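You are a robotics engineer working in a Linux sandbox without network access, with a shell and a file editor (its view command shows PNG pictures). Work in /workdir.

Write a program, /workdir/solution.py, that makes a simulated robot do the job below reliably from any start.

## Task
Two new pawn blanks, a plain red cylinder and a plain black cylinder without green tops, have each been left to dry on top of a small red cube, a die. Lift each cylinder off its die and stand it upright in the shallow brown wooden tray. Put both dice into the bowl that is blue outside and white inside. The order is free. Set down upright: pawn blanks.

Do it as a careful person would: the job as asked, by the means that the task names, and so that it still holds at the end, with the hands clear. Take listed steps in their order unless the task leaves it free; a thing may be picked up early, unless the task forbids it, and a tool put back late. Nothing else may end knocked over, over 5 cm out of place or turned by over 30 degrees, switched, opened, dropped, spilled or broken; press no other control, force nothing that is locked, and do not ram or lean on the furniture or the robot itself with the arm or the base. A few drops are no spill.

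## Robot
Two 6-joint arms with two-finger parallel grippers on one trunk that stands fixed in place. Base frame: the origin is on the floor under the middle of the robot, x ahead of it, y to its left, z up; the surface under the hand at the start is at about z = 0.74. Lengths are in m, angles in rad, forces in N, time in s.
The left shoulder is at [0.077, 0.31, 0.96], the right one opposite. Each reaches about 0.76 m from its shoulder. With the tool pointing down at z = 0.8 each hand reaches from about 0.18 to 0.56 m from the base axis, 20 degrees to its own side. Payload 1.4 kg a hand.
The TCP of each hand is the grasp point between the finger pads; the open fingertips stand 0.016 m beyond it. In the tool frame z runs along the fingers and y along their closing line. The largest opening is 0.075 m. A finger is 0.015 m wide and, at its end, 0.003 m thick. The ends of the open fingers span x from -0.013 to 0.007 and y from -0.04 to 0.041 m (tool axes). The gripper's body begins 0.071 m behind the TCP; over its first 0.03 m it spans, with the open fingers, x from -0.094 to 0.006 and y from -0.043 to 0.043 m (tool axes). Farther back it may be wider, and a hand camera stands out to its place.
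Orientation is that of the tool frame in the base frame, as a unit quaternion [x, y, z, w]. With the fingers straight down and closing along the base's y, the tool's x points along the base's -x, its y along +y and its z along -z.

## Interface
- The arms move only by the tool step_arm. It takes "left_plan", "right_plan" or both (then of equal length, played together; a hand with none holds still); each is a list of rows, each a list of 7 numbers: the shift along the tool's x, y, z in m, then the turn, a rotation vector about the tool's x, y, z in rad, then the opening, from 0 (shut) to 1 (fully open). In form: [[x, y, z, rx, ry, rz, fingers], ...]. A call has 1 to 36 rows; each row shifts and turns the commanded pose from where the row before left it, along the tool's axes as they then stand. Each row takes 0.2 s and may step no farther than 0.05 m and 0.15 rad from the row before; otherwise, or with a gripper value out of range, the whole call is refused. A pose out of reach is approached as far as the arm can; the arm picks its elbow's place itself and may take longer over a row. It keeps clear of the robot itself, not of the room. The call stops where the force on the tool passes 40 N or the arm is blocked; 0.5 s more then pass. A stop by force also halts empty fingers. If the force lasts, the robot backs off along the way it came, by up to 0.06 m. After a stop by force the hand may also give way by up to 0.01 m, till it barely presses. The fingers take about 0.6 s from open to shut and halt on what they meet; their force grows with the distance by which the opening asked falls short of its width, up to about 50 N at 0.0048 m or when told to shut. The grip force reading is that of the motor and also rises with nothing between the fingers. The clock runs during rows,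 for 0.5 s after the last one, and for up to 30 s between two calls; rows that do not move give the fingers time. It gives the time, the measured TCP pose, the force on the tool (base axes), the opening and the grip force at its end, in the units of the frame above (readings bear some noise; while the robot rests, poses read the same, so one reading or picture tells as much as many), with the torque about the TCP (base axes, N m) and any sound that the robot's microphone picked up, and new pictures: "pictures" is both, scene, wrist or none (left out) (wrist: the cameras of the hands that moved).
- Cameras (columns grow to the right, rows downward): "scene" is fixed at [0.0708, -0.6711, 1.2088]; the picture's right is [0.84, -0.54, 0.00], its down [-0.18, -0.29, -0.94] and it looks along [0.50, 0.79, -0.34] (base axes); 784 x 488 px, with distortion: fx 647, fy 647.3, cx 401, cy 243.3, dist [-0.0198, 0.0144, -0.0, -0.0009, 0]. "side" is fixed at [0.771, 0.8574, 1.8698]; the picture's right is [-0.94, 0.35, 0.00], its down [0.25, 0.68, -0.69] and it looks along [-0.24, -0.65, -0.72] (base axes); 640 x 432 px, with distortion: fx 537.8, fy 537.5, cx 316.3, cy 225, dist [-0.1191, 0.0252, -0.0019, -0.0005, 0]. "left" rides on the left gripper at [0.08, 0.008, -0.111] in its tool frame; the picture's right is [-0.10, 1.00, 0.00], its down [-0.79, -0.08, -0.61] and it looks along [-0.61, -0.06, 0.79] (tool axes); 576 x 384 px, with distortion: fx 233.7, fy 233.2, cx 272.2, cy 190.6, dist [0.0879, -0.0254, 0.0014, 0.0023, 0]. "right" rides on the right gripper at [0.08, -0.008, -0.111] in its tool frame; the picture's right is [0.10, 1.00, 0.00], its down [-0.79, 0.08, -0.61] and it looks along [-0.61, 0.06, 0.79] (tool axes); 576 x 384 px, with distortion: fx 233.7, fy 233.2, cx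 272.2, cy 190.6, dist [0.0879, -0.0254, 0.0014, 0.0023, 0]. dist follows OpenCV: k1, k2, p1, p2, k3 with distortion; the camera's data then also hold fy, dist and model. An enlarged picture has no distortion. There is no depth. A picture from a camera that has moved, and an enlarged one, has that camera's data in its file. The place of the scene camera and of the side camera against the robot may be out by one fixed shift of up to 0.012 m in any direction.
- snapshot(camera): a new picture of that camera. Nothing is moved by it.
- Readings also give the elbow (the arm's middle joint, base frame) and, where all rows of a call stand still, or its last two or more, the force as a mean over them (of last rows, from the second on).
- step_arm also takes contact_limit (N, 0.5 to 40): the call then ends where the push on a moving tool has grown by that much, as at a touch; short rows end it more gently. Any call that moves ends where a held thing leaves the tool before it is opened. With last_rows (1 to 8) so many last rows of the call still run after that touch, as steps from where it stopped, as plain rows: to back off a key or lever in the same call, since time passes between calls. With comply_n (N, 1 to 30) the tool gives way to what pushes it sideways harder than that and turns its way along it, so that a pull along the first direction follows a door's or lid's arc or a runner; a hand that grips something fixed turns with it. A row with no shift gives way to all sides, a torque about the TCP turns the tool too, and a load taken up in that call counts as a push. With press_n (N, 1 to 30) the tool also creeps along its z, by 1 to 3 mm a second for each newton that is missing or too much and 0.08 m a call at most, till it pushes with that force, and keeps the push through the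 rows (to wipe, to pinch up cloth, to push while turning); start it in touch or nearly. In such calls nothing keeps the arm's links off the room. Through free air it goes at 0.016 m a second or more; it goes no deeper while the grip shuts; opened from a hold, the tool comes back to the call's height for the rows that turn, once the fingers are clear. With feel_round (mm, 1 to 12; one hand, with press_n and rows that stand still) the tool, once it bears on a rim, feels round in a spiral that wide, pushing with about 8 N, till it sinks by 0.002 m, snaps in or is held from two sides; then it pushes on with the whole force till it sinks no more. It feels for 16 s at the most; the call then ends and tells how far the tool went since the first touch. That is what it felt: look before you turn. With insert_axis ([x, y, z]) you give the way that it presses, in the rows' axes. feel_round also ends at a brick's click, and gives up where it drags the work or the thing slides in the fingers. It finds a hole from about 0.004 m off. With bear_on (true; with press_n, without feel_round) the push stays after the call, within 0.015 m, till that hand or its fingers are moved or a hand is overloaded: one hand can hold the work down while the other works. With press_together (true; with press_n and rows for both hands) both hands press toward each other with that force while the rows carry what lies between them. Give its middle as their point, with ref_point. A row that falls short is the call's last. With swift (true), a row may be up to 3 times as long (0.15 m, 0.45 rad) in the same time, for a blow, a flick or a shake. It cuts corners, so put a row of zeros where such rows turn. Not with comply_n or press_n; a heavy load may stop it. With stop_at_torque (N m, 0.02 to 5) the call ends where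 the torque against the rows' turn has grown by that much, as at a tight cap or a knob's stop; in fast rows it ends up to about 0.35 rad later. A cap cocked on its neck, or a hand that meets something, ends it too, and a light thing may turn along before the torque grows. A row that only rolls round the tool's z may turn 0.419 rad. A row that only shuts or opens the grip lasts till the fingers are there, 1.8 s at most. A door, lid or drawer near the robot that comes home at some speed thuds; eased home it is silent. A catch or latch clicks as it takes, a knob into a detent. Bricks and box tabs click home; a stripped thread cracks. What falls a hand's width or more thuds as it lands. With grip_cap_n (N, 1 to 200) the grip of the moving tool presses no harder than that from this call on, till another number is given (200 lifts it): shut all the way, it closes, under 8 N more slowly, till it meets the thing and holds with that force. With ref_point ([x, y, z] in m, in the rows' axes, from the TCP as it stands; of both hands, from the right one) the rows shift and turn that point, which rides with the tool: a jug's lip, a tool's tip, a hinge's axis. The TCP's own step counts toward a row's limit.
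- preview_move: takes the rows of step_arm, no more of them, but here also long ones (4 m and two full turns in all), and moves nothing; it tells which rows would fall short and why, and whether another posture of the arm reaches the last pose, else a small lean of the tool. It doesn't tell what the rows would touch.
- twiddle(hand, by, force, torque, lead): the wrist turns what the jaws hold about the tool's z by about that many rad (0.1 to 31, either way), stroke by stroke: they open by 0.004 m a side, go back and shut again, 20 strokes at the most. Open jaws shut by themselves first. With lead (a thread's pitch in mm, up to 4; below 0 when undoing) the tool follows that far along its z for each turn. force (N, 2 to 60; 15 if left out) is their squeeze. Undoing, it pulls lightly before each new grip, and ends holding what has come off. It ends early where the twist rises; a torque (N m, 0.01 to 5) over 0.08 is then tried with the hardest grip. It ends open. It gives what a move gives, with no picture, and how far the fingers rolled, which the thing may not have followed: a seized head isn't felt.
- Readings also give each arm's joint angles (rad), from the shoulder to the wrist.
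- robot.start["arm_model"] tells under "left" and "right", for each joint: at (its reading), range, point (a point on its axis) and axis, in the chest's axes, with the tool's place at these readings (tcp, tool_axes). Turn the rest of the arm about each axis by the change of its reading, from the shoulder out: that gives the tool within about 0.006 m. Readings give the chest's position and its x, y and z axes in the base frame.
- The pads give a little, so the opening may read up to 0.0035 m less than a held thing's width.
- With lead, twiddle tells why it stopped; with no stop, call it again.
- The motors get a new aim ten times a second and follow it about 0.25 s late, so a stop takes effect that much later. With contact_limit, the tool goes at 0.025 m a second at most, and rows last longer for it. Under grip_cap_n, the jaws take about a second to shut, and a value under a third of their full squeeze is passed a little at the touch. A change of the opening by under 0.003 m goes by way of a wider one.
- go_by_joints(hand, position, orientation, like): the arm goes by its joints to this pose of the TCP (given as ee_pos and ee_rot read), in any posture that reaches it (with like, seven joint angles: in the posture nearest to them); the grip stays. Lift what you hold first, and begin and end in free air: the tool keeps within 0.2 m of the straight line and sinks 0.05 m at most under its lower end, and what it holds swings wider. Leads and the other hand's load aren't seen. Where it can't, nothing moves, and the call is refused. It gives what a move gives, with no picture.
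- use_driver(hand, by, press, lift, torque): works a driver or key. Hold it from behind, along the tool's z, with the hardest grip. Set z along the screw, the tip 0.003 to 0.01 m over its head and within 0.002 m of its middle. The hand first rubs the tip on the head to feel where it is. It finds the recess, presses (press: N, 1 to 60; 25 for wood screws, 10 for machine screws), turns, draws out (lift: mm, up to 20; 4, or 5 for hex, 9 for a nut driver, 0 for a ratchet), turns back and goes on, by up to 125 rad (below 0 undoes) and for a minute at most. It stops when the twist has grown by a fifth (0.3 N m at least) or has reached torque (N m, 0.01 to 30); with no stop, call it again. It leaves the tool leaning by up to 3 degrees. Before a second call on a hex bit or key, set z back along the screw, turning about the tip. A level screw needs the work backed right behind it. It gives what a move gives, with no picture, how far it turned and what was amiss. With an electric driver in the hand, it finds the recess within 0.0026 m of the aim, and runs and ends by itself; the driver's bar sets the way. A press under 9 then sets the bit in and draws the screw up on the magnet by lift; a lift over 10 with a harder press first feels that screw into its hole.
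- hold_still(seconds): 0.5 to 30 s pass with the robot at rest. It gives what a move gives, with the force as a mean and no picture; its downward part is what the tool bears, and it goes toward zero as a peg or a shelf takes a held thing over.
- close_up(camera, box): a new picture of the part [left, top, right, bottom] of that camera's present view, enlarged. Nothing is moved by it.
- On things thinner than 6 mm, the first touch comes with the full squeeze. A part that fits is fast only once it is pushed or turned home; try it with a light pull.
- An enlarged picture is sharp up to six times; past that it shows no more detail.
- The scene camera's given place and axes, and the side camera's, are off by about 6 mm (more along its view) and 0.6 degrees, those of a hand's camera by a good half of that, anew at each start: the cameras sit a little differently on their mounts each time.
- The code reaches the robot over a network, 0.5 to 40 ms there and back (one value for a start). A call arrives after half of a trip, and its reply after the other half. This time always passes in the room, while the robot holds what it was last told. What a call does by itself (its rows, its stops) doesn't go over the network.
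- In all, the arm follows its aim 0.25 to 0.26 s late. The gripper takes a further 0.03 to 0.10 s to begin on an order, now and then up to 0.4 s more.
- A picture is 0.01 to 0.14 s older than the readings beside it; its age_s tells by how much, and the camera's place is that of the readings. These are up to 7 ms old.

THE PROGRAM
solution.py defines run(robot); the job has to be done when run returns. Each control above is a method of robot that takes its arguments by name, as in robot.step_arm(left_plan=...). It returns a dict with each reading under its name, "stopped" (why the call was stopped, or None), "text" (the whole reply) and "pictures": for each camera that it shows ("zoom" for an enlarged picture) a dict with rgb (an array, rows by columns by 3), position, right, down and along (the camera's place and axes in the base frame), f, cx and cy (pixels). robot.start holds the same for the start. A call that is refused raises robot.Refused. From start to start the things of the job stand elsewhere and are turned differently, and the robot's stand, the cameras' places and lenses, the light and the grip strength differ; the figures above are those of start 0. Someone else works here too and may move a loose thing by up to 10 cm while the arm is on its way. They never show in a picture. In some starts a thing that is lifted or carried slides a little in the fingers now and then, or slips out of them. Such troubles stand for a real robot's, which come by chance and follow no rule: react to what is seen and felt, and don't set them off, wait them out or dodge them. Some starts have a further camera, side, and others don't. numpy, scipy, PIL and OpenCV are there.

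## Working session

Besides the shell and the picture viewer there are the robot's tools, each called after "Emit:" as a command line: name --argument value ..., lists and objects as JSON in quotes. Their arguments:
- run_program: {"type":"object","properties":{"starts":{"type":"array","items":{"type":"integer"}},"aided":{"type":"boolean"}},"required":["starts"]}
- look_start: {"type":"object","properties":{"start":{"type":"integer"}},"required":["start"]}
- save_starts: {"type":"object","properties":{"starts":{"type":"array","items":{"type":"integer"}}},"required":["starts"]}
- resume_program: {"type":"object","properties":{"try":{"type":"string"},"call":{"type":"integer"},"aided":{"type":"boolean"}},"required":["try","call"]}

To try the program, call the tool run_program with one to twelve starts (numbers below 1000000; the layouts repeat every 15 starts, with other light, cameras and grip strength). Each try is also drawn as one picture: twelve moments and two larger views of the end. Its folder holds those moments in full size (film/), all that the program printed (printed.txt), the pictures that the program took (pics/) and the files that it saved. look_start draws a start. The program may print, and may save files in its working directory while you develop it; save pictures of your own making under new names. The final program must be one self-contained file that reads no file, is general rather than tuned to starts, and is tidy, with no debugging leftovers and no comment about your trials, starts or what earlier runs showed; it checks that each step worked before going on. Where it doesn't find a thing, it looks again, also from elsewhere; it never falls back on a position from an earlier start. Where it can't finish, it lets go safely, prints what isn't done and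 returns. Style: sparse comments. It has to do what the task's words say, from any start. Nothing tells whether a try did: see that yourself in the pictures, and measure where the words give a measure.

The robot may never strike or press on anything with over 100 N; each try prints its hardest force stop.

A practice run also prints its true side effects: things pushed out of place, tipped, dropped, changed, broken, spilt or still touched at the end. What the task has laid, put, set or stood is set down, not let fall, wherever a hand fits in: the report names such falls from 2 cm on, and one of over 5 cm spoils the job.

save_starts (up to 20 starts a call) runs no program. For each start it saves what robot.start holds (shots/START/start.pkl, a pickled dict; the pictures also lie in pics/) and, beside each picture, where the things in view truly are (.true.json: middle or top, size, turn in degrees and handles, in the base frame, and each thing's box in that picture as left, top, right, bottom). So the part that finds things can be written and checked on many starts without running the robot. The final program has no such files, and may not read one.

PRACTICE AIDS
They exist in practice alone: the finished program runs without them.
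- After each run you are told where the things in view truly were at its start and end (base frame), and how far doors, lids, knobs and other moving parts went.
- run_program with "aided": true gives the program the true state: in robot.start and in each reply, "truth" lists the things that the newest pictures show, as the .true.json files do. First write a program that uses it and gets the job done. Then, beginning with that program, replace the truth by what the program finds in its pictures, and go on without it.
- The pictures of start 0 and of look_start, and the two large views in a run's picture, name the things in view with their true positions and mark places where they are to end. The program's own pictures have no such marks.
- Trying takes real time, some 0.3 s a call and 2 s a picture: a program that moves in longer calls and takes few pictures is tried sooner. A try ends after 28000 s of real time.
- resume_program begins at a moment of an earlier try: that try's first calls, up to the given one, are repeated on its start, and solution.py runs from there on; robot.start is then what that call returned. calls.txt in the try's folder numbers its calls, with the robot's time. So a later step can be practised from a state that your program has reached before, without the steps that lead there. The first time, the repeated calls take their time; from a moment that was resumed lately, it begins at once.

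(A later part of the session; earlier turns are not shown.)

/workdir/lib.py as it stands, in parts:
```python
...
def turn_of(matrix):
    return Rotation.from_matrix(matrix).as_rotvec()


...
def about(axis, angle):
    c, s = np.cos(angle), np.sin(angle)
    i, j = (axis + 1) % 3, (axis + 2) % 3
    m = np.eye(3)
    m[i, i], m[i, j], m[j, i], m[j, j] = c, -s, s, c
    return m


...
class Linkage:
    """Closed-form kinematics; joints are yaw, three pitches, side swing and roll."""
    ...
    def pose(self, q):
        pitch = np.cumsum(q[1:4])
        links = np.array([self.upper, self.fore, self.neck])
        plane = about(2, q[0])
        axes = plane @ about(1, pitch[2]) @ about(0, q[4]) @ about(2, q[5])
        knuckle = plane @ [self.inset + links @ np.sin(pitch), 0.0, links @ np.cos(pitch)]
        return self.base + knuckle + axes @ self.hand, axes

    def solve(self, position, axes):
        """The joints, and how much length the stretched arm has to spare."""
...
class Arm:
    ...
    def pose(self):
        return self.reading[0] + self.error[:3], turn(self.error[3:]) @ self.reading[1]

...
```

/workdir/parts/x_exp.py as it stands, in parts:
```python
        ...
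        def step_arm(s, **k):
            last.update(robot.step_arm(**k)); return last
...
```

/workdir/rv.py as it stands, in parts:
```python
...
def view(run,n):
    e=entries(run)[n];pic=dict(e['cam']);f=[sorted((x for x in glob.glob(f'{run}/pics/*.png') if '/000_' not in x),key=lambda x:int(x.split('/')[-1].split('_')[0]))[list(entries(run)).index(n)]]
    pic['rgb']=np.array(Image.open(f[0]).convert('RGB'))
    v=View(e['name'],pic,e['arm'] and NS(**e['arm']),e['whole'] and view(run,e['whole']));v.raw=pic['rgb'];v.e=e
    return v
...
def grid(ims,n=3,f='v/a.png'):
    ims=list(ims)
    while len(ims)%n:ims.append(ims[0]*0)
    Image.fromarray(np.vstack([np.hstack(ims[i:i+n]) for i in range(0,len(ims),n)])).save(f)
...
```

View /workdir/v/a.png

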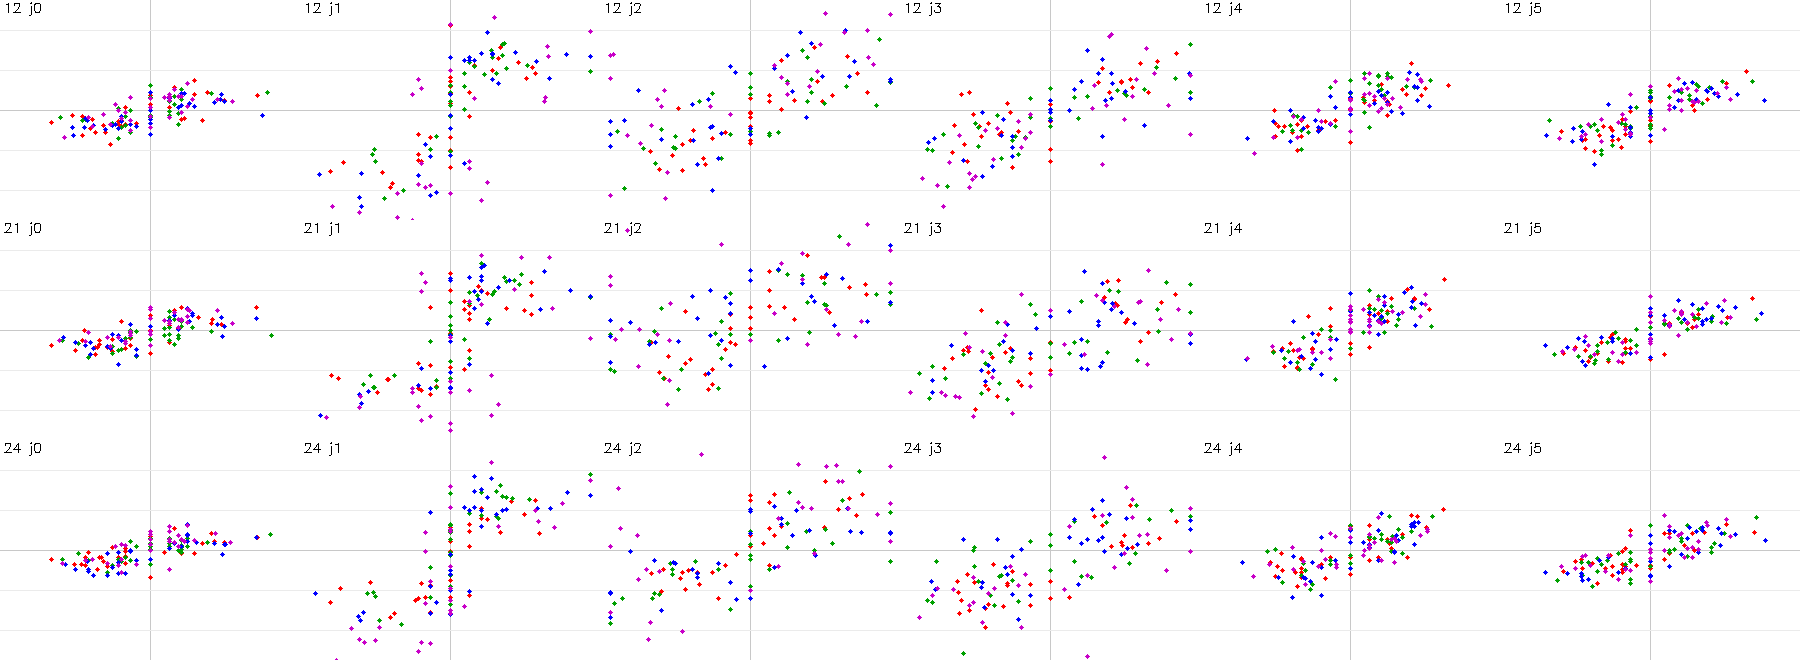

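```bash
cd /workdir && cat > an11.py <<'E'
import pickle,numpy as np
from lib import *
np.set_printoptions(precision=1,suppress=True,linewidth=200,floatmode='fixed')
S=[]
for st in (12,21,24):
    D=pickle.load(open(f'runs/010_start{st}/exp.pkl','rb'));m=D['model'];ch=np.array(D['chest']);L=Linkage(m,ch)
    pick=[0,1,3,4,5,6]
    zero=L.solve(m['tcp']+ch,np.array(m['tool_axes']).T)[0]-np.array(m['at'])[pick]
    Q=np.array([np.array(e['j'])[pick]+zero for e in D['data']]);C=np.array([L.solve(*e['cmd'])[0] for e in D['data']])
    S.append((st,L,Q,C,np.array([e['tag'] for e in D['data']]),D))
def resid(PLAY,L,Q,C):
    P=np.clip(Q[:-1],C[1:]-PLAY,C[1:]+PLAY)
    r=np.array([np.r_[(L.pose(q)[0]-L.pose(p)[0])@about(2,.33),turn_of(L.pose(q)[1]@L.pose(p)[1].T)@about(2,.33)] for q,p in zip(Q[1:],P)])*1e3
    return r,(Q[1:]-P)*1e3
for PLAY in (np.zeros(6),np.array([.003,.012,.008,.007,.004,.004]),np.array([.003,.014,.008,.006,.004,.004])):
  print(PLAY*1e3)
  for st,L,Q,C,tags,D in S:
    r,rq=resid(PLAY,L,Q,C)
    for t in (.18,.11,.05,.016):
        s=(tags[1:]==t)&(tags[:-1]==t);x=r[s];y=x-x.mean(0)
        print(st,t,'mean',x.mean(0),'sd',x.std(0),'ac',((y[1:]*y[:-1]).mean(0)/y.var(0)), 'q sd',rq[s].std(0))
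st,L,Q,C,tags,D=S[0]
for i in range(93,124):print(((C[i]-C[i-1])*1e3),'|',((Q[i]-Q[i-1])*1e3),'| lag',(C[i]-Q[i])*1e3,'| cart',(D['data'][i]['cmd'][0]-L.pose(Q[i])[0])@about(2,.33)*1e3)
E
python3 an11.py | sed 's/  */ /g'
```

```text
[0.0 0.0 0.0 0.0 0.0 0.0]
12 0.18 mean [-0.8 0.6 -1.3 1.1 3.5 -1.1] sd [1.7 1.3 3.8 2.7 8.3 4.7] ac [ 0.2 0.4 0.4 -0.0 0.4 -0.3] q sd [ 3.8 10.8 8.3 7.6 4.9 5.1]
12 0.11 mean [-0.4 0.3 0.5 2.3 0.6 0.3] sd [ 1.2 1.4 4.2 5.0 10.4 4.7] ac [-0.1 0.3 0.3 -0.0 0.2 -0.2] q sd [ 3.5 11.3 8.8 7.4 5.5 5.0]
12 0.05 mean [ 0.3 0.7 0.9 0.6 -1.6 0.9] sd [ 1.3 1.6 6.2 3.6 12.9 4.4] ac [ 0.2 0.0 0.6 -0.1 0.5 0.2] q sd [ 3.3 14.1 10.0 8.0 4.4 5.3]
12 0.016 mean [ 0.0 0.0 -3.6 1.4 6.3 0.1] sd [ 1.8 1.7 7.6 3.8 17.1 5.1] ac [ 0.0 0.4 -0.1 0.0 -0.2 0.0] q sd [ 3.3 17.4 13.4 11.2 4.9 4.5]
21 0.18 mean [-0.7 0.5 -0.9 1.2 4.9 -0.6] sd [1.7 1.0 3.6 3.3 9.1 4.8] ac [ 0.2 0.1 0.4 -0.3 0.5 -0.1] q sd [3.6 9.7 9.3 8.8 6.3 4.5]
21 0.11 mean [-0.3 0.9 0.1 1.1 2.1 0.3] sd [1.3 1.0 4.0 4.7 8.7 4.2] ac [ 0.1 0.1 0.3 0.0 0.4 -0.2] q sd [ 2.8 10.3 9.4 8.3 5.6 3.8]
21 0.05 mean [ 0.5 0.6 1.5 0.4 -2.1 1.3] sd [ 1.2 1.5 5.7 3.8 11.9 4.4] ac [ 0.5 0.2 0.5 -0.2 0.4 0.1] q sd [ 3.5 12.4 8.1 7.5 5.9 4.6]
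21 0.016 mean [ 0.1 -0.3 -2.3 0.9 4.5 -0.3] sd [ 1.8 1.4 7.4 3.9 16.5 4.8] ac [-0.2 0.2 -0.2 0.1 -0.3 -0.2] q sd [ 3.0 16.0 14.6 11.2 4.5 4.5]
24 0.18 mean [-0.9 0.2 -0.9 0.5 6.1 -1.2] sd [1.6 0.7 3.5 3.0 8.5 4.4] ac [ 0.0 0.3 0.4 -0.2 0.3 -0.2] q sd [2.7 9.6 8.4 8.2 5.1 4.1]
24 0.11 mean [-1.1 0.2 -0.1 1.1 3.4 -1.1] sd [1.2 0.9 4.0 4.5 9.4 4.0] ac [-0.0 0.0 0.4 0.0 0.3 -0.2] q sd [ 2.2 10.7 8.4 8.2 4.6 4.0]
24 0.05 mean [-0.3 0.6 0.7 -0.1 0.1 0.3] sd [ 1.3 1.4 5.8 3.2 11.8 4.3] ac [ 0.4 0.2 0.5 -0.3 0.5 -0.0] q sd [ 3.3 12.1 8.0 7.6 5.4 4.7]
24 0.016 mean [-0.7 -0.4 -3.0 0.3 7.7 -0.8] sd [ 1.5 1.7 6.0 3.3 13.6 4.5] ac [ 0.2 0.3 0.0 0.1 -0.0 -0.2] q sd [ 3.2 14.4 14.8 11.6 3.9 4.3]
[ 3.0 12.0 8.0 7.0 4.0 4.0]
12 0.18 mean [-0.0 0.3 -0.5 0.4 0.2 -0.5] sd [1.0 0.9 0.9 2.1 3.7 2.7] ac [ 0.1 0.3 0.1 0.1 -0.0 -0.2] q sd [2.5 2.5 4.0 4.4 2.6 2.6]
12 0.11 mean [-0.2 0.2 -0.3 1.2 1.1 0.3] sd [1.0 0.9 1.4 2.2 4.3 2.3] ac [-0.3 -0.1 -0.3 0.1 -0.3 -0.3] q sd [2.0 3.0 4.8 3.9 2.5 2.2]
12 0.05 mean [ 0.1 0.4 -0.1 0.5 0.6 0.2] sd [1.2 0.7 2.4 2.6 5.8 2.6] ac [-0.2 0.1 0.2 0.1 0.1 0.1] q sd [1.2 4.3 5.8 4.8 2.5 2.6]
12 0.016 mean [ 0.4 -0.0 -1.3 0.5 2.0 -0.4] sd [1.2 1.0 4.1 2.5 9.2 2.0] ac [ 0.0 0.0 -0.2 -0.2 -0.3 -0.1] q sd [1.9 9.2 9.9 7.4 2.8 2.0]
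21 0.18 mean [-0.2 0.3 -0.6 0.8 2.6 -0.1] sd [1.1 0.6 1.4 2.3 4.3 2.4] ac [-0.3 0.2 -0.2 -0.1 -0.1 0.2] q sd [1.8 2.6 4.4 5.2 3.4 2.0]
21 0.11 mean [-0.1 0.6 -0.1 0.3 1.5 0.3] sd [1.0 0.7 1.3 2.4 3.4 2.4] ac [ 0.1 -0.2 -0.1 0.0 -0.0 -0.1] q sd [1.8 2.1 5.4 5.4 3.1 1.8]
21 0.05 mean [0.2 0.3 0.1 0.1 0.7 0.3] sd [1.0 1.0 1.8 2.8 4.8 2.2] ac [-0.1 0.2 0.2 -0.2 -0.0 0.1] q sd [2.0 3.1 5.5 5.2 3.4 2.0]
21 0.016 mean [ 0.3 -0.3 -0.7 0.2 1.5 -0.9] sd [1.5 0.8 4.5 1.7 9.4 2.5] ac [-0.3 -0.1 -0.3 0.2 -0.4 -0.1] q sd [ 1.3 7.0 12.3 7.7 1.9 1.9]
24 0.18 mean [-0.5 -0.1 -0.5 0.0 3.6 -0.5] sd [0.6 0.5 0.9 2.4 3.7 2.2] ac [-0.1 -0.3 -0.2 0.2 -0.2 0.1] q sd [1.8 2.8 3.2 3.8 2.8 2.0]
24 0.11 mean [-0.8 0.3 -0.7 0.2 3.4 -0.5] sd [1.0 0.8 1.2 2.4 4.2 2.4] ac [-0.2 -0.1 0.1 -0.2 -0.1 -0.0] q sd [1.5 2.4 5.0 5.5 2.5 2.4]
24 0.05 mean [-0.6 0.3 -0.7 -0.2 2.7 -0.5] sd [0.9 0.9 1.7 2.3 4.9 2.2] ac [ 0.3 0.4 0.3 0.1 0.0 -0.1] q sd [1.9 2.9 4.2 5.0 3.1 1.9]
24 0.016 mean [-0.5 -0.3 -1.4 0.0 4.5 -1.1] sd [1.0 0.9 2.7 2.2 6.2 2.5] ac [ 0.2 -0.0 0.0 -0.1 -0.0 -0.3] q sd [ 1.7 6.0 10.5 7.5 2.5 2.6]
[ 3.0 14.0 8.0 6.0 4.0 4.0]
12 0.18 mean [-0.1 0.3 -0.5 0.4 0.3 -0.5] sd [1.0 0.9 1.0 2.0 4.1 2.7] ac [ 0.3 0.3 0.3 0.1 0.2 -0.2] q sd [2.5 2.5 4.0 4.4 2.6 2.6]
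12 0.11 mean [-0.3 0.2 -0.5 1.2 1.8 0.3] sd [1.0 0.9 1.3 2.2 4.1 2.3] ac [-0.3 -0.1 -0.3 0.1 -0.3 -0.3] q sd [2.0 2.7 4.8 4.0 2.5 2.2]
12 0.05 mean [ 0.1 0.4 -0.4 0.5 1.0 0.2] sd [1.1 0.7 2.0 2.6 5.1 2.6] ac [-0.2 0.1 -0.1 0.0 0.0 0.1] q sd [1.2 3.5 5.8 4.9 2.5 2.6]
12 0.016 mean [ 0.4 -0.0 -0.9 0.5 1.4 -0.4] sd [1.3 1.0 3.6 2.5 8.9 2.0] ac [ 0.1 0.0 -0.2 -0.2 -0.3 -0.1] q sd [1.9 8.2 9.9 7.7 2.8 2.0]
21 0.18 mean [-0.3 0.3 -0.5 0.8 2.8 -0.1] sd [1.0 0.6 1.6 2.3 4.2 2.4] ac [-0.2 0.2 -0.1 -0.1 -0.1 0.2] q sd [1.8 3.4 4.4 5.4 3.4 2.0]
21 0.11 mean [-0.1 0.6 -0.2 0.3 1.8 0.3] sd [1.0 0.7 1.4 2.4 4.0 2.4] ac [ 0.1 -0.2 -0.1 0.0 -0.0 -0.1] q sd [1.8 2.3 5.4 5.5 3.1 1.8]
21 0.05 mean [ 0.2 0.3 -0.0 0.1 0.9 0.3] sd [1.0 1.0 1.7 2.8 4.6 2.2] ac [ 0.0 0.2 0.1 -0.2 -0.0 0.1] q sd [2.0 2.8 5.5 5.2 3.4 2.0]
21 0.016 mean [ 0.3 -0.3 -0.3 0.2 1.0 -0.9] sd [1.6 0.8 4.3 1.7 9.3 2.5] ac [-0.3 -0.1 -0.3 0.2 -0.4 -0.1] q sd [ 1.3 6.2 12.3 7.9 1.9 1.9]
24 0.18 mean [-0.5 -0.1 -0.5 -0.0 3.8 -0.5] sd [0.7 0.5 1.4 2.4 4.8 2.2] ac [-0.1 -0.3 -0.1 0.2 -0.2 0.1] q sd [1.8 3.5 3.2 4.1 2.8 2.0]
24 0.11 mean [-0.9 0.3 -0.9 0.2 3.9 -0.5] sd [1.0 0.8 1.2 2.4 4.2 2.4] ac [-0.3 -0.1 -0.1 -0.2 -0.1 -0.0] q sd [1.5 2.4 5.0 5.6 2.5 2.4]
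24 0.05 mean [-0.6 0.3 -0.9 -0.2 3.1 -0.5] sd [0.9 0.9 1.3 2.3 4.4 2.2] ac [ 0.2 0.4 -0.1 0.1 -0.1 -0.1] q sd [1.9 2.6 4.2 4.9 3.1 1.9]
24 0.016 mean [-0.5 -0.3 -1.2 0.0 4.2 -1.1] sd [1.0 0.9 2.3 2.2 5.6 2.5] ac [ 0.2 -0.0 -0.1 -0.1 -0.1 -0.3] q sd [ 1.7 5.2 10.5 7.9 2.5 2.6]
[ 32.8 191.2 -366.9 165.7 9.4 24.2] | [ 35.0 184.0 -341.0 157.0 13.0 23.0] | lag [ 2.2 19.7 -21.3 8.7 0.6 4.2] | cart [ 1.0 1.4 -4.8]
[ 3.1 13.4 -36.7 27.7 -0.4 1.6] | [ 2.0 10.0 -36.0 18.0 0.0 0.0] | lag [ 3.3 23.1 -22.0 18.4 0.3 5.8] | cart [-1.4 2.2 -7.5]
[ -24.5 25.1 -101.3 83.5 -21.1 -36.4] | [ -17.0 46.0 -137.0 108.0 -14.0 -24.0] | lag [-4.2 2.2 13.7 -6.1 -6.9 -6.6] | cart [-1.4 -1.7 -5.4]
[ -0.4 -22.8 57.9 -42.7 11.8 14.2] | [ -2.0 8.0 41.0 -33.0 1.0 3.0] | lag [ -2.6 -28.6 30.6 -15.8 3.9 4.6] | cart [-0.4 -2.0 7.5]
[ -4.6 -34.6 95.4 -68.0 -1.5 0.2] | [ -2.0 -33.0 96.0 -65.0 0.0 5.0] | lag [ -5.2 -30.2 30.0 -18.8 2.4 -0.1] | cart [ 0.3 -3.5 8.8]
[ 13.1 27.1 -80.7 56.7 5.9 -1.8] | [ 7.0 -7.0 -35.0 19.0 7.0 0.0] | lag [ 0.9 4.0 -15.7 18.9 1.4 -1.9] | cart [-1.3 0.2 1.3]
[ 0.1 -98.1 187.5 -119.1 -6.6 -5.9] | [ -2.0 -70.0 148.0 -83.0 -5.0 -3.0] | lag [ 3.0 -24.2 23.8 -17.2 -0.2 -4.8] | cart [0.4 1.6 7.2]
[ -2.9 45.5 -93.3 80.5 3.9 12.1] | [ 2.0 0.0 -61.0 48.0 4.0 5.0] | lag [-1.8 21.3 -8.5 15.4 -0.3 2.4] | cart [ -3.1 -0.9 -10.8]
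[ 4.7 40.9 -75.0 49.8 6.7 -10.5] | [ 0.0 49.0 -77.0 56.0 3.0 -5.0] | lag [ 2.9 13.3 -6.4 9.1 3.4 -3.2] | cart [-1.7 1.0 -6.3]
[ 1.5 -54.2 96.3 -61.6 7.7 13.3] | [ 2.0 -14.0 70.0 -33.0 2.0 5.0] | lag [ 2.4 -27.0 19.9 -19.5 9.1 5.2] | cart [ 2.2 0.1 10.3]
[ -8.5 16.0 -8.9 0.8 -16.1 7.2] | [ -4.0 2.0 7.0 -14.0 -4.0 7.0] | lag [ -2.1 -13.0 4.0 -4.7 -3.0 5.3] | cart [ 1.2 -0.6 6.5]
[ -2.2 -9.4 28.7 -23.7 -2.4 -13.6] | [ 0.0 -3.0 23.0 -16.0 0.0 -2.0] | lag [ -4.3 -19.4 9.7 -12.4 -5.4 -6.2] | cart [ 2.3 -2.0 8.9]
[ 16.0 69.4 -90.9 37.9 17.1 41.7] | [ 9.0 47.0 -95.0 28.0 9.0 30.0] | lag [ 2.7 3.0 13.8 -2.4 2.8 5.5] | cart [-2.7 1.4 -6.3]
[ 2.4 -20.7 51.5 -46.0 -8.2 -25.3] | [ 2.0 5.0 46.0 -31.0 -2.0 -12.0] | lag [ 3.0 -22.7 19.3 -17.4 -3.4 -7.8] | cart [1.8 2.0 8.0]
[ 2.8 -12.0 33.8 -27.1 3.3 4.0] | [ 2.0 -7.0 29.0 -28.0 0.0 1.0] | lag [ 3.9 -27.7 24.1 -16.5 -0.1 -4.9] | cart [0.9 2.1 9.2]
[ 0.3 10.4 -31.1 25.9 3.3 -0.6] | [ 1.0 -4.0 -8.0 9.0 2.0 -3.0] | lag [ 3.1 -13.3 1.0 0.4 1.2 -2.5] | cart [1.0 1.6 7.3]
[ -2.5 23.2 -33.1 16.6 -0.8 5.7] | [ 0.0 0.0 -37.0 16.0 0.0 2.0] | lag [ 0.6 10.0 4.9 1.0 0.3 1.2] | cart [-2.3 0.4 -7.6]
[ 24.9 -80.2 132.4 -83.1 32.9 34.4] | [ 23.0 -36.0 103.0 -58.0 26.0 33.0] | lag [ 2.5 -34.3 34.3 -24.1 7.2 2.7] | cart [ 0.6 0.4 10.1]
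[ -6.1 35.6 -73.5 62.4 -21.6 -29.9] | [ -3.0 -4.0 -40.0 35.0 -12.0 -21.0] | lag [-0.6 5.4 0.8 3.3 -2.3 -6.2] | cart [-1.4 -0.2 -3.7]
[-43.4 59.5 -53.7 12.7 -55.4 -42.8] | [-37.0 49.0 -49.0 10.0 -47.0 -42.0] | lag [ -7.0 15.9 -4.0 6.0 -10.8 -7.0] | cart [-2.2 -2.7 -8.4]
[ 11.4 -41.9 89.1 -71.3 35.3 18.2] | [ 5.0 4.0 72.0 -52.0 17.0 9.0] | lag [ -0.6 -29.9 13.2 -13.2 7.5 2.2] | cart [ 3.2 -1.5 14.0]
[-4.6 -5.0 0.4 5.5 -1.4 -0.3] | [ -5.0 -14.0 7.0 -5.0 -1.0 -2.0] | lag [ -0.2 -20.9 6.5 -2.8 7.1 3.8] | cart [ 1.4 -1.2 10.1]
[ -1.5 -0.0 -9.5 -0.3 1.8 -11.6] | [ 0.0 -2.0 -2.0 -2.0 1.0 -2.0] | lag [ -1.7 -19.0 -1.0 -1.1 7.9 -5.8] | cart [ 2.5 -2.6 11.4]
[-19.3 24.8 -99.1 74.1 1.0 -16.8] | [ -19.0 3.0 -108.0 72.0 6.0 -19.0] | lag [-2.0 2.8 7.9 1.1 2.9 -3.6] | cart [-2.3 -1.8 -4.5]
[-10.1 -13.9 81.5 -49.3 -20.5 5.8] | [-11.0 7.0 78.0 -42.0 -16.0 2.0] | lag [ -1.1 -18.1 11.4 -6.3 -1.6 0.2] | cart [ 0.7 -0.4 7.1]
[ 8.4 5.5 1.6 -7.1 4.4 -5.3] | [ 4.0 2.0 5.0 -4.0 0.0 -4.0] | lag [ 3.3 -14.6 8.0 -9.4 2.7 -1.1] | cart [1.9 1.4 6.5]
[ 4.8 -9.0 16.0 -16.7 3.4 13.0] | [ 3.0 -5.0 18.0 -21.0 2.0 4.0] | lag [ 5.0 -18.6 6.0 -5.1 4.2 7.9] | cart [1.9 2.6 9.2]
[ 3.2 -2.3 8.2 -2.5 1.2 3.8] | [ 5.0 0.0 3.0 -2.0 5.0 10.0] | lag [ 3.3 -20.9 11.1 -5.7 0.4 1.8] | cart [1.0 1.9 8.8]
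[-14.8 -46.8 30.3 -4.6 -37.2 14.1] | [ -8.0 -42.0 25.0 -3.0 -30.0 11.0] | lag [ -3.6 -25.7 16.5 -7.2 -6.8 4.9] | cart [ 0.2 -0.8 9.8]
[ 17.1 28.3 -57.7 52.8 39.3 -19.3] | [ 7.0 -5.0 -44.0 38.0 25.0 -12.0] | lag [ 6.6 7.5 2.7 7.6 7.6 -2.4] | cart [-2.9 2.6 -6.1]
[-11.3 -69.6 66.4 -7.3 7.4 16.6] | [ -6.0 -25.0 39.0 14.0 7.0 12.0] | lag [ 1.3 -37.0 30.1 -13.7 8.0 2.2] | cart [-0.8 -0.4 11.9]
```

```bash
cd /workdir && python3 - <<'E'
import cv2,numpy as np
from rv import *
r='runs/008_start12'
ims=[cv2.resize(cv2.imread(f'{r}/out{n}.png')[...,::-1],(576,384)) for n in (39,40,244)]
ims+=[cv2.resize(view(r,n).raw,(576,384)) for n in (30,45)]
ims+=[cv2.resize(cv2.imread(f'{r}/out{n}.png')[...,::-1],(576,384)) for n in (245,)]
grid(ims)
E
```

```text
(no output)
```

View /workdir/v/a.png

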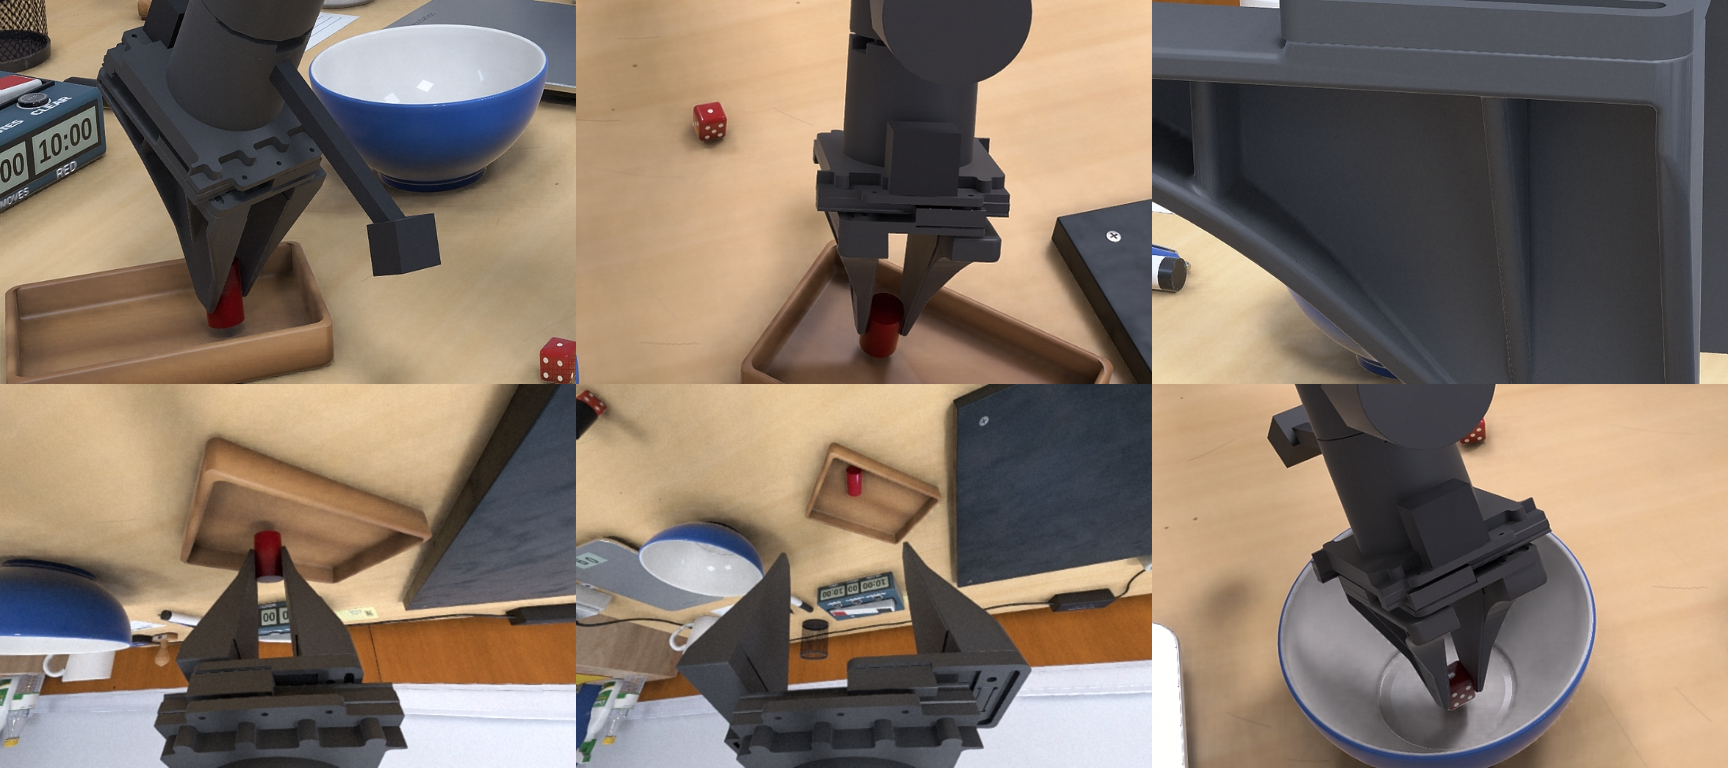

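```bash
cd /workdir && cat > solution.py <<'E'
import numpy as np, cv2
from scipy.spatial.transform import Rotation
np.set_printoptions(precision=1, suppress=True)
def run(robot):
    out = open("dev.txt", "w"); S = dict(robot.start)
    def go(tag, rows, **k):
        o = robot.step_arm(left_plan=[[float(v) for v in r] for r in rows], **k); S.update(o)
        extra = [l for l in o["text"].split("\n") if not l.startswith(("t:", "left_", "right_", "chest", "left joints"))]
        print(tag, o["t"], np.array(o["left_ee_pos"]) * 1e3, "F", np.array(o["left_wrist_force"]), "j", (np.array(o["left_joint angles"]) * 1e3)[[1, 3, 4]], o["stopped"], extra, file=out)
    down = lambda: Rotation.from_quat(S["left_ee_rot"]).as_matrix().T @ [0, 0, -1]
    def shot(n):
        cv2.imwrite(f"o{n}.png", robot.close_up(camera="scene", box=[300, 120, 480, 232])["pictures"]["zoom"]["rgb"][..., ::-1])
    still = [[0] * 7]
    go("still", still)
    for rep, n in enumerate((1, 1, 2, 4)):
        go(f"press{n}", still * (12 if rep == 0 else 8), press_n=n, insert_axis=[float(v) for v in down()])
        go("still", still)
        go("up", [[*(-0.008 * down()), 0, 0, 0, 0]] * 3)
        go("down", [[*(0.006 * down()), 0, 0, 0, 0]] * 2)
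    for lim in (3, 5, 7):
        go(f"limit{lim}", [[*(0.002 * down()), 0, 0, 0, 0]] * 15, contact_limit=lim)
        go("still", still)
        go("up", [[*(-0.008 * down()), 0, 0, 0, 0]] * 3)
        go("down", [[*(0.006 * down()), 0, 0, 0, 0]] * 2)
E
```

```text
(no output)
```

Emit:
resume_program --try "008_start12" --call 29

```text
start 12: the program ran to its end; ended at 54 s after 29 calls; force stops 0; side effects: blank red is still touched; picture: runs/011_start12/film.png
truly, at the start (base frame, m): pawn blank middle [0.48, 0.1, 0.771], turned -90.0 degrees; piece tray top [0.674, 0.148, 0.745], turned 43.0 degrees; pawn blank middle [0.48, -0.05, 0.771], turned -90.0 degrees; dice middle [0.48, 0.1, 0.748], turned -90.0 degrees; bowl middle [0.658, -0.094, 0.774], turned 27.0 degrees; dice middle [0.48, -0.05, 0.748], turned -90.0 degrees; kitchen scale tare button middle [0.609, -0.36, 0.759], slid to -0.0 (shut 0.0, open 0.002)
truly, at the end (base frame, m): pawn blank middle [0.661, 0.13, 0.783], turned -80.0 degrees; piece tray top [0.673, 0.148, 0.745], turned 43.0 degrees; pawn blank middle [0.48, -0.05, 0.771], turned -90.0 degrees; dice middle [0.48, 0.1, 0.748], turned -90.0 degrees; bowl middle [0.658, -0.094, 0.774], turned 27.0 degrees; dice middle [0.48, -0.05, 0.748], turned -90.0 degrees; piece tray middle [0.673, 0.148, 0.751], turned 43.0 degrees; clock start key middle [0.886, 0.095, 0.787], slid to -0.0 (shut 0.0, open 0.002); clock minutes key middle [0.886, 0.05, 0.787], slid to -0.0 (shut 0.0, open 0.002); clock clear key middle [0.886, 0.005, 0.787], slid to -0.0 (shut 0.0, open 0.002); clock rocker middle [0.913, 0.05, 0.787], turned to 6.0 degrees (shut -6.0, open 6.0); chess clock middle [0.92, 0.05, 0.764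], turned -90.0 degrees; clock battery lid middle [0.951, 0.05, 0.787], turned to -0.0 degrees (shut 0.0, open 110.0); marker pen middle [0.89, -0.11, 0.749], turned 7.0 degrees; work light switch middle [0.592, -0.49, 0.769], turned to 10.0 degrees (shut -10.0, open 10.0); pen middle [0.9, -0.15, 0.745], turned -10.0 degrees
truly, parts that move: kitchen scale tare button slides from 0 (shut) to 2 (open) mm: -0 at the start, -0 to -0 on the way, -0 at the end; work light switch turns from -10 (shut) to 10 (open) degrees: 10 at the start, 10 to 10 on the way, 10 at the end; clock start key slides from 0 (shut) to 2 (open) mm: -0 at the start, -0 to -0 on the way, -0 at the end; clock minutes key slides from 0 (shut) to 2 (open) mm: -0 at the start, -0 to -0 on the way, -0 at the end; clock clear key slides from 0 (shut) to 2 (open) mm: -0 at the start, -0 to -0 on the way, -0 at the end; clock rocker turns from -6 (shut) to 6 (open) degrees: 6 at the start, 6 to 6 on the way, 6 at the end; clock battery lid turns from 0 (shut) to 110 (open) degrees: -0 at the start, -0 to -0 on the way, -0 at the end
```

```bash
cd /workdir && cut -c1-330 runs/011_start12/dev.txt | sed 's/  */ /g'
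```

```text
still 21.5 [645.8 134.2 786.5] F [ 6.5 -1.4 -0.2] j [1244. 688. 656.] None []
press1 24.4 [652.3 132.4 772.2] F [ 2.2 -1.1 2.6] j [1255. 737. 560.] None []
still 25.1 [652.4 132.4 772. ] F [1.5 0.1 3.2] j [1255. 738. 560.] None []
up 26.3 [649. 133.5 773.7] F [ 0.5 -0.1 -0.8] j [1251. 731. 586.] None []
down 27.2 [648.8 133.3 773. ] F [-3. 0.7 1. ] j [1253. 731. 585.] None []
press1 29.3 [653.7 132.2 771.8] F [1.8 0.1 3.2] j [1257. 738. 552.] None []
still 30.1 [653.8 132.1 771.7] F [ 0.1 -0.1 3.9] j [1257. 738. 552.] None []
up 31.2 [647.9 134.1 775.9] F [-5.6 1.1 -0.3] j [1253. 717. 607.] None []
down 32.1 [650.5 133. 772.9] F [-3.9 1. 0.4] j [1265. 709. 595.] None []
press2 34.2 [655.5 131.1 771.7] F [-3.3 0.8 4.2] j [1269. 714. 562.] None []
still 34.9 [655.5 131.1 771.6] F [-2.9 0.8 3.8] j [1271. 714. 562.] None []
up 36.1 [652.8 132. 773. ] F [-3.9 1.5 -0.2] j [1269. 705. 585.] None []
down 37.0 [653.1 131.7 772.2] F [-2.1 0.6 2.4] j [1271. 705. 583.] None []
press4 39.1 [659.5 130.1 771.3] F [-5.1 2.6 4.2] j [1274. 714. 541.] None []
still 39.8 [659.6 130.1 771.4] F [-5.3 1.2 4.8] j [1274. 714. 541.] None []
up 41.0 [650.9 132.4 773.2] F [-5.9 1.7 1.2] j [1271. 695. 604.] None []
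down 41.9 [654. 131.5 772. ] F [-10.1 2.6 2.9] j [1279. 688. 593.] None []
limit3 42.9 [656.7 131.7 773.4] F [14.8 -4.3 -0.2] j [1278. 689. 579.] stopped in row 3 (left hand): the force on the tool changed by as much as was asked; the commanded pose now lies on the row's line, as far along as the tool got ["stopped in row 3 (left hand): the force on the tool changed by as much as was asked; the comma
still 43.6 [656.4 132.2 773.2] F [ 8.2 -1.2 1.2] j [1278. 691. 578.] None []
up 44.8 [654.9 132.3 791.8] F [-3.4 1. -1.9] j [1267. 632. 661.] None []
down 45.7 [654.7 133. 782.2] F [-9.1 2.4 0.2] j [1271. 661. 627.] None []
limit5 46.8 [655.2 132.4 781.4] F [ 2. -0.2 0.2] j [1272. 667. 620.] stopped in row 3 (left hand): the force on the tool changed by as much as was asked; the commanded pose now lies on the row's line, as far along as the tool got ["stopped in row 3 (left hand): the force on the tool changed by as much as was asked; the comma
still 47.5 [655.3 132.6 781.4] F [-0.3 0.6 -0.5] j [1271. 667. 620.] None []
up 48.6 [652.7 133.1 796.7] F [-4.3 0.2 -1.9] j [1267. 611. 696.] None []
down 49.5 [652.7 133.1 788.2] F [ 6.8 -2.2 -1.4] j [1269. 641. 663.] None []
limit7 50.9 [653.5 133.2 786.7] F [-10.5 3.1 0.8] j [1271. 646. 653.] stopped in row 4 (left hand): the force on the tool changed by as much as was asked; the commanded pose now lies on the row's line, as far along as the tool got ["stopped in row 4 (left hand): the force on the tool changed by as much as was asked; the co
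still 51.6 [654.3 132.5 783.5] F [ 5.5 -2.7 0.7] j [1271. 658. 632.] None []
up 52.7 [652. 133.5 798.5] F [-0.6 0.4 -1.9] j [1260. 618. 698.] None []
down 53.6 [654.6 132.2 796.2] F [ 3.5 -0.6 0.4] j [1262. 625. 674.] None []
```

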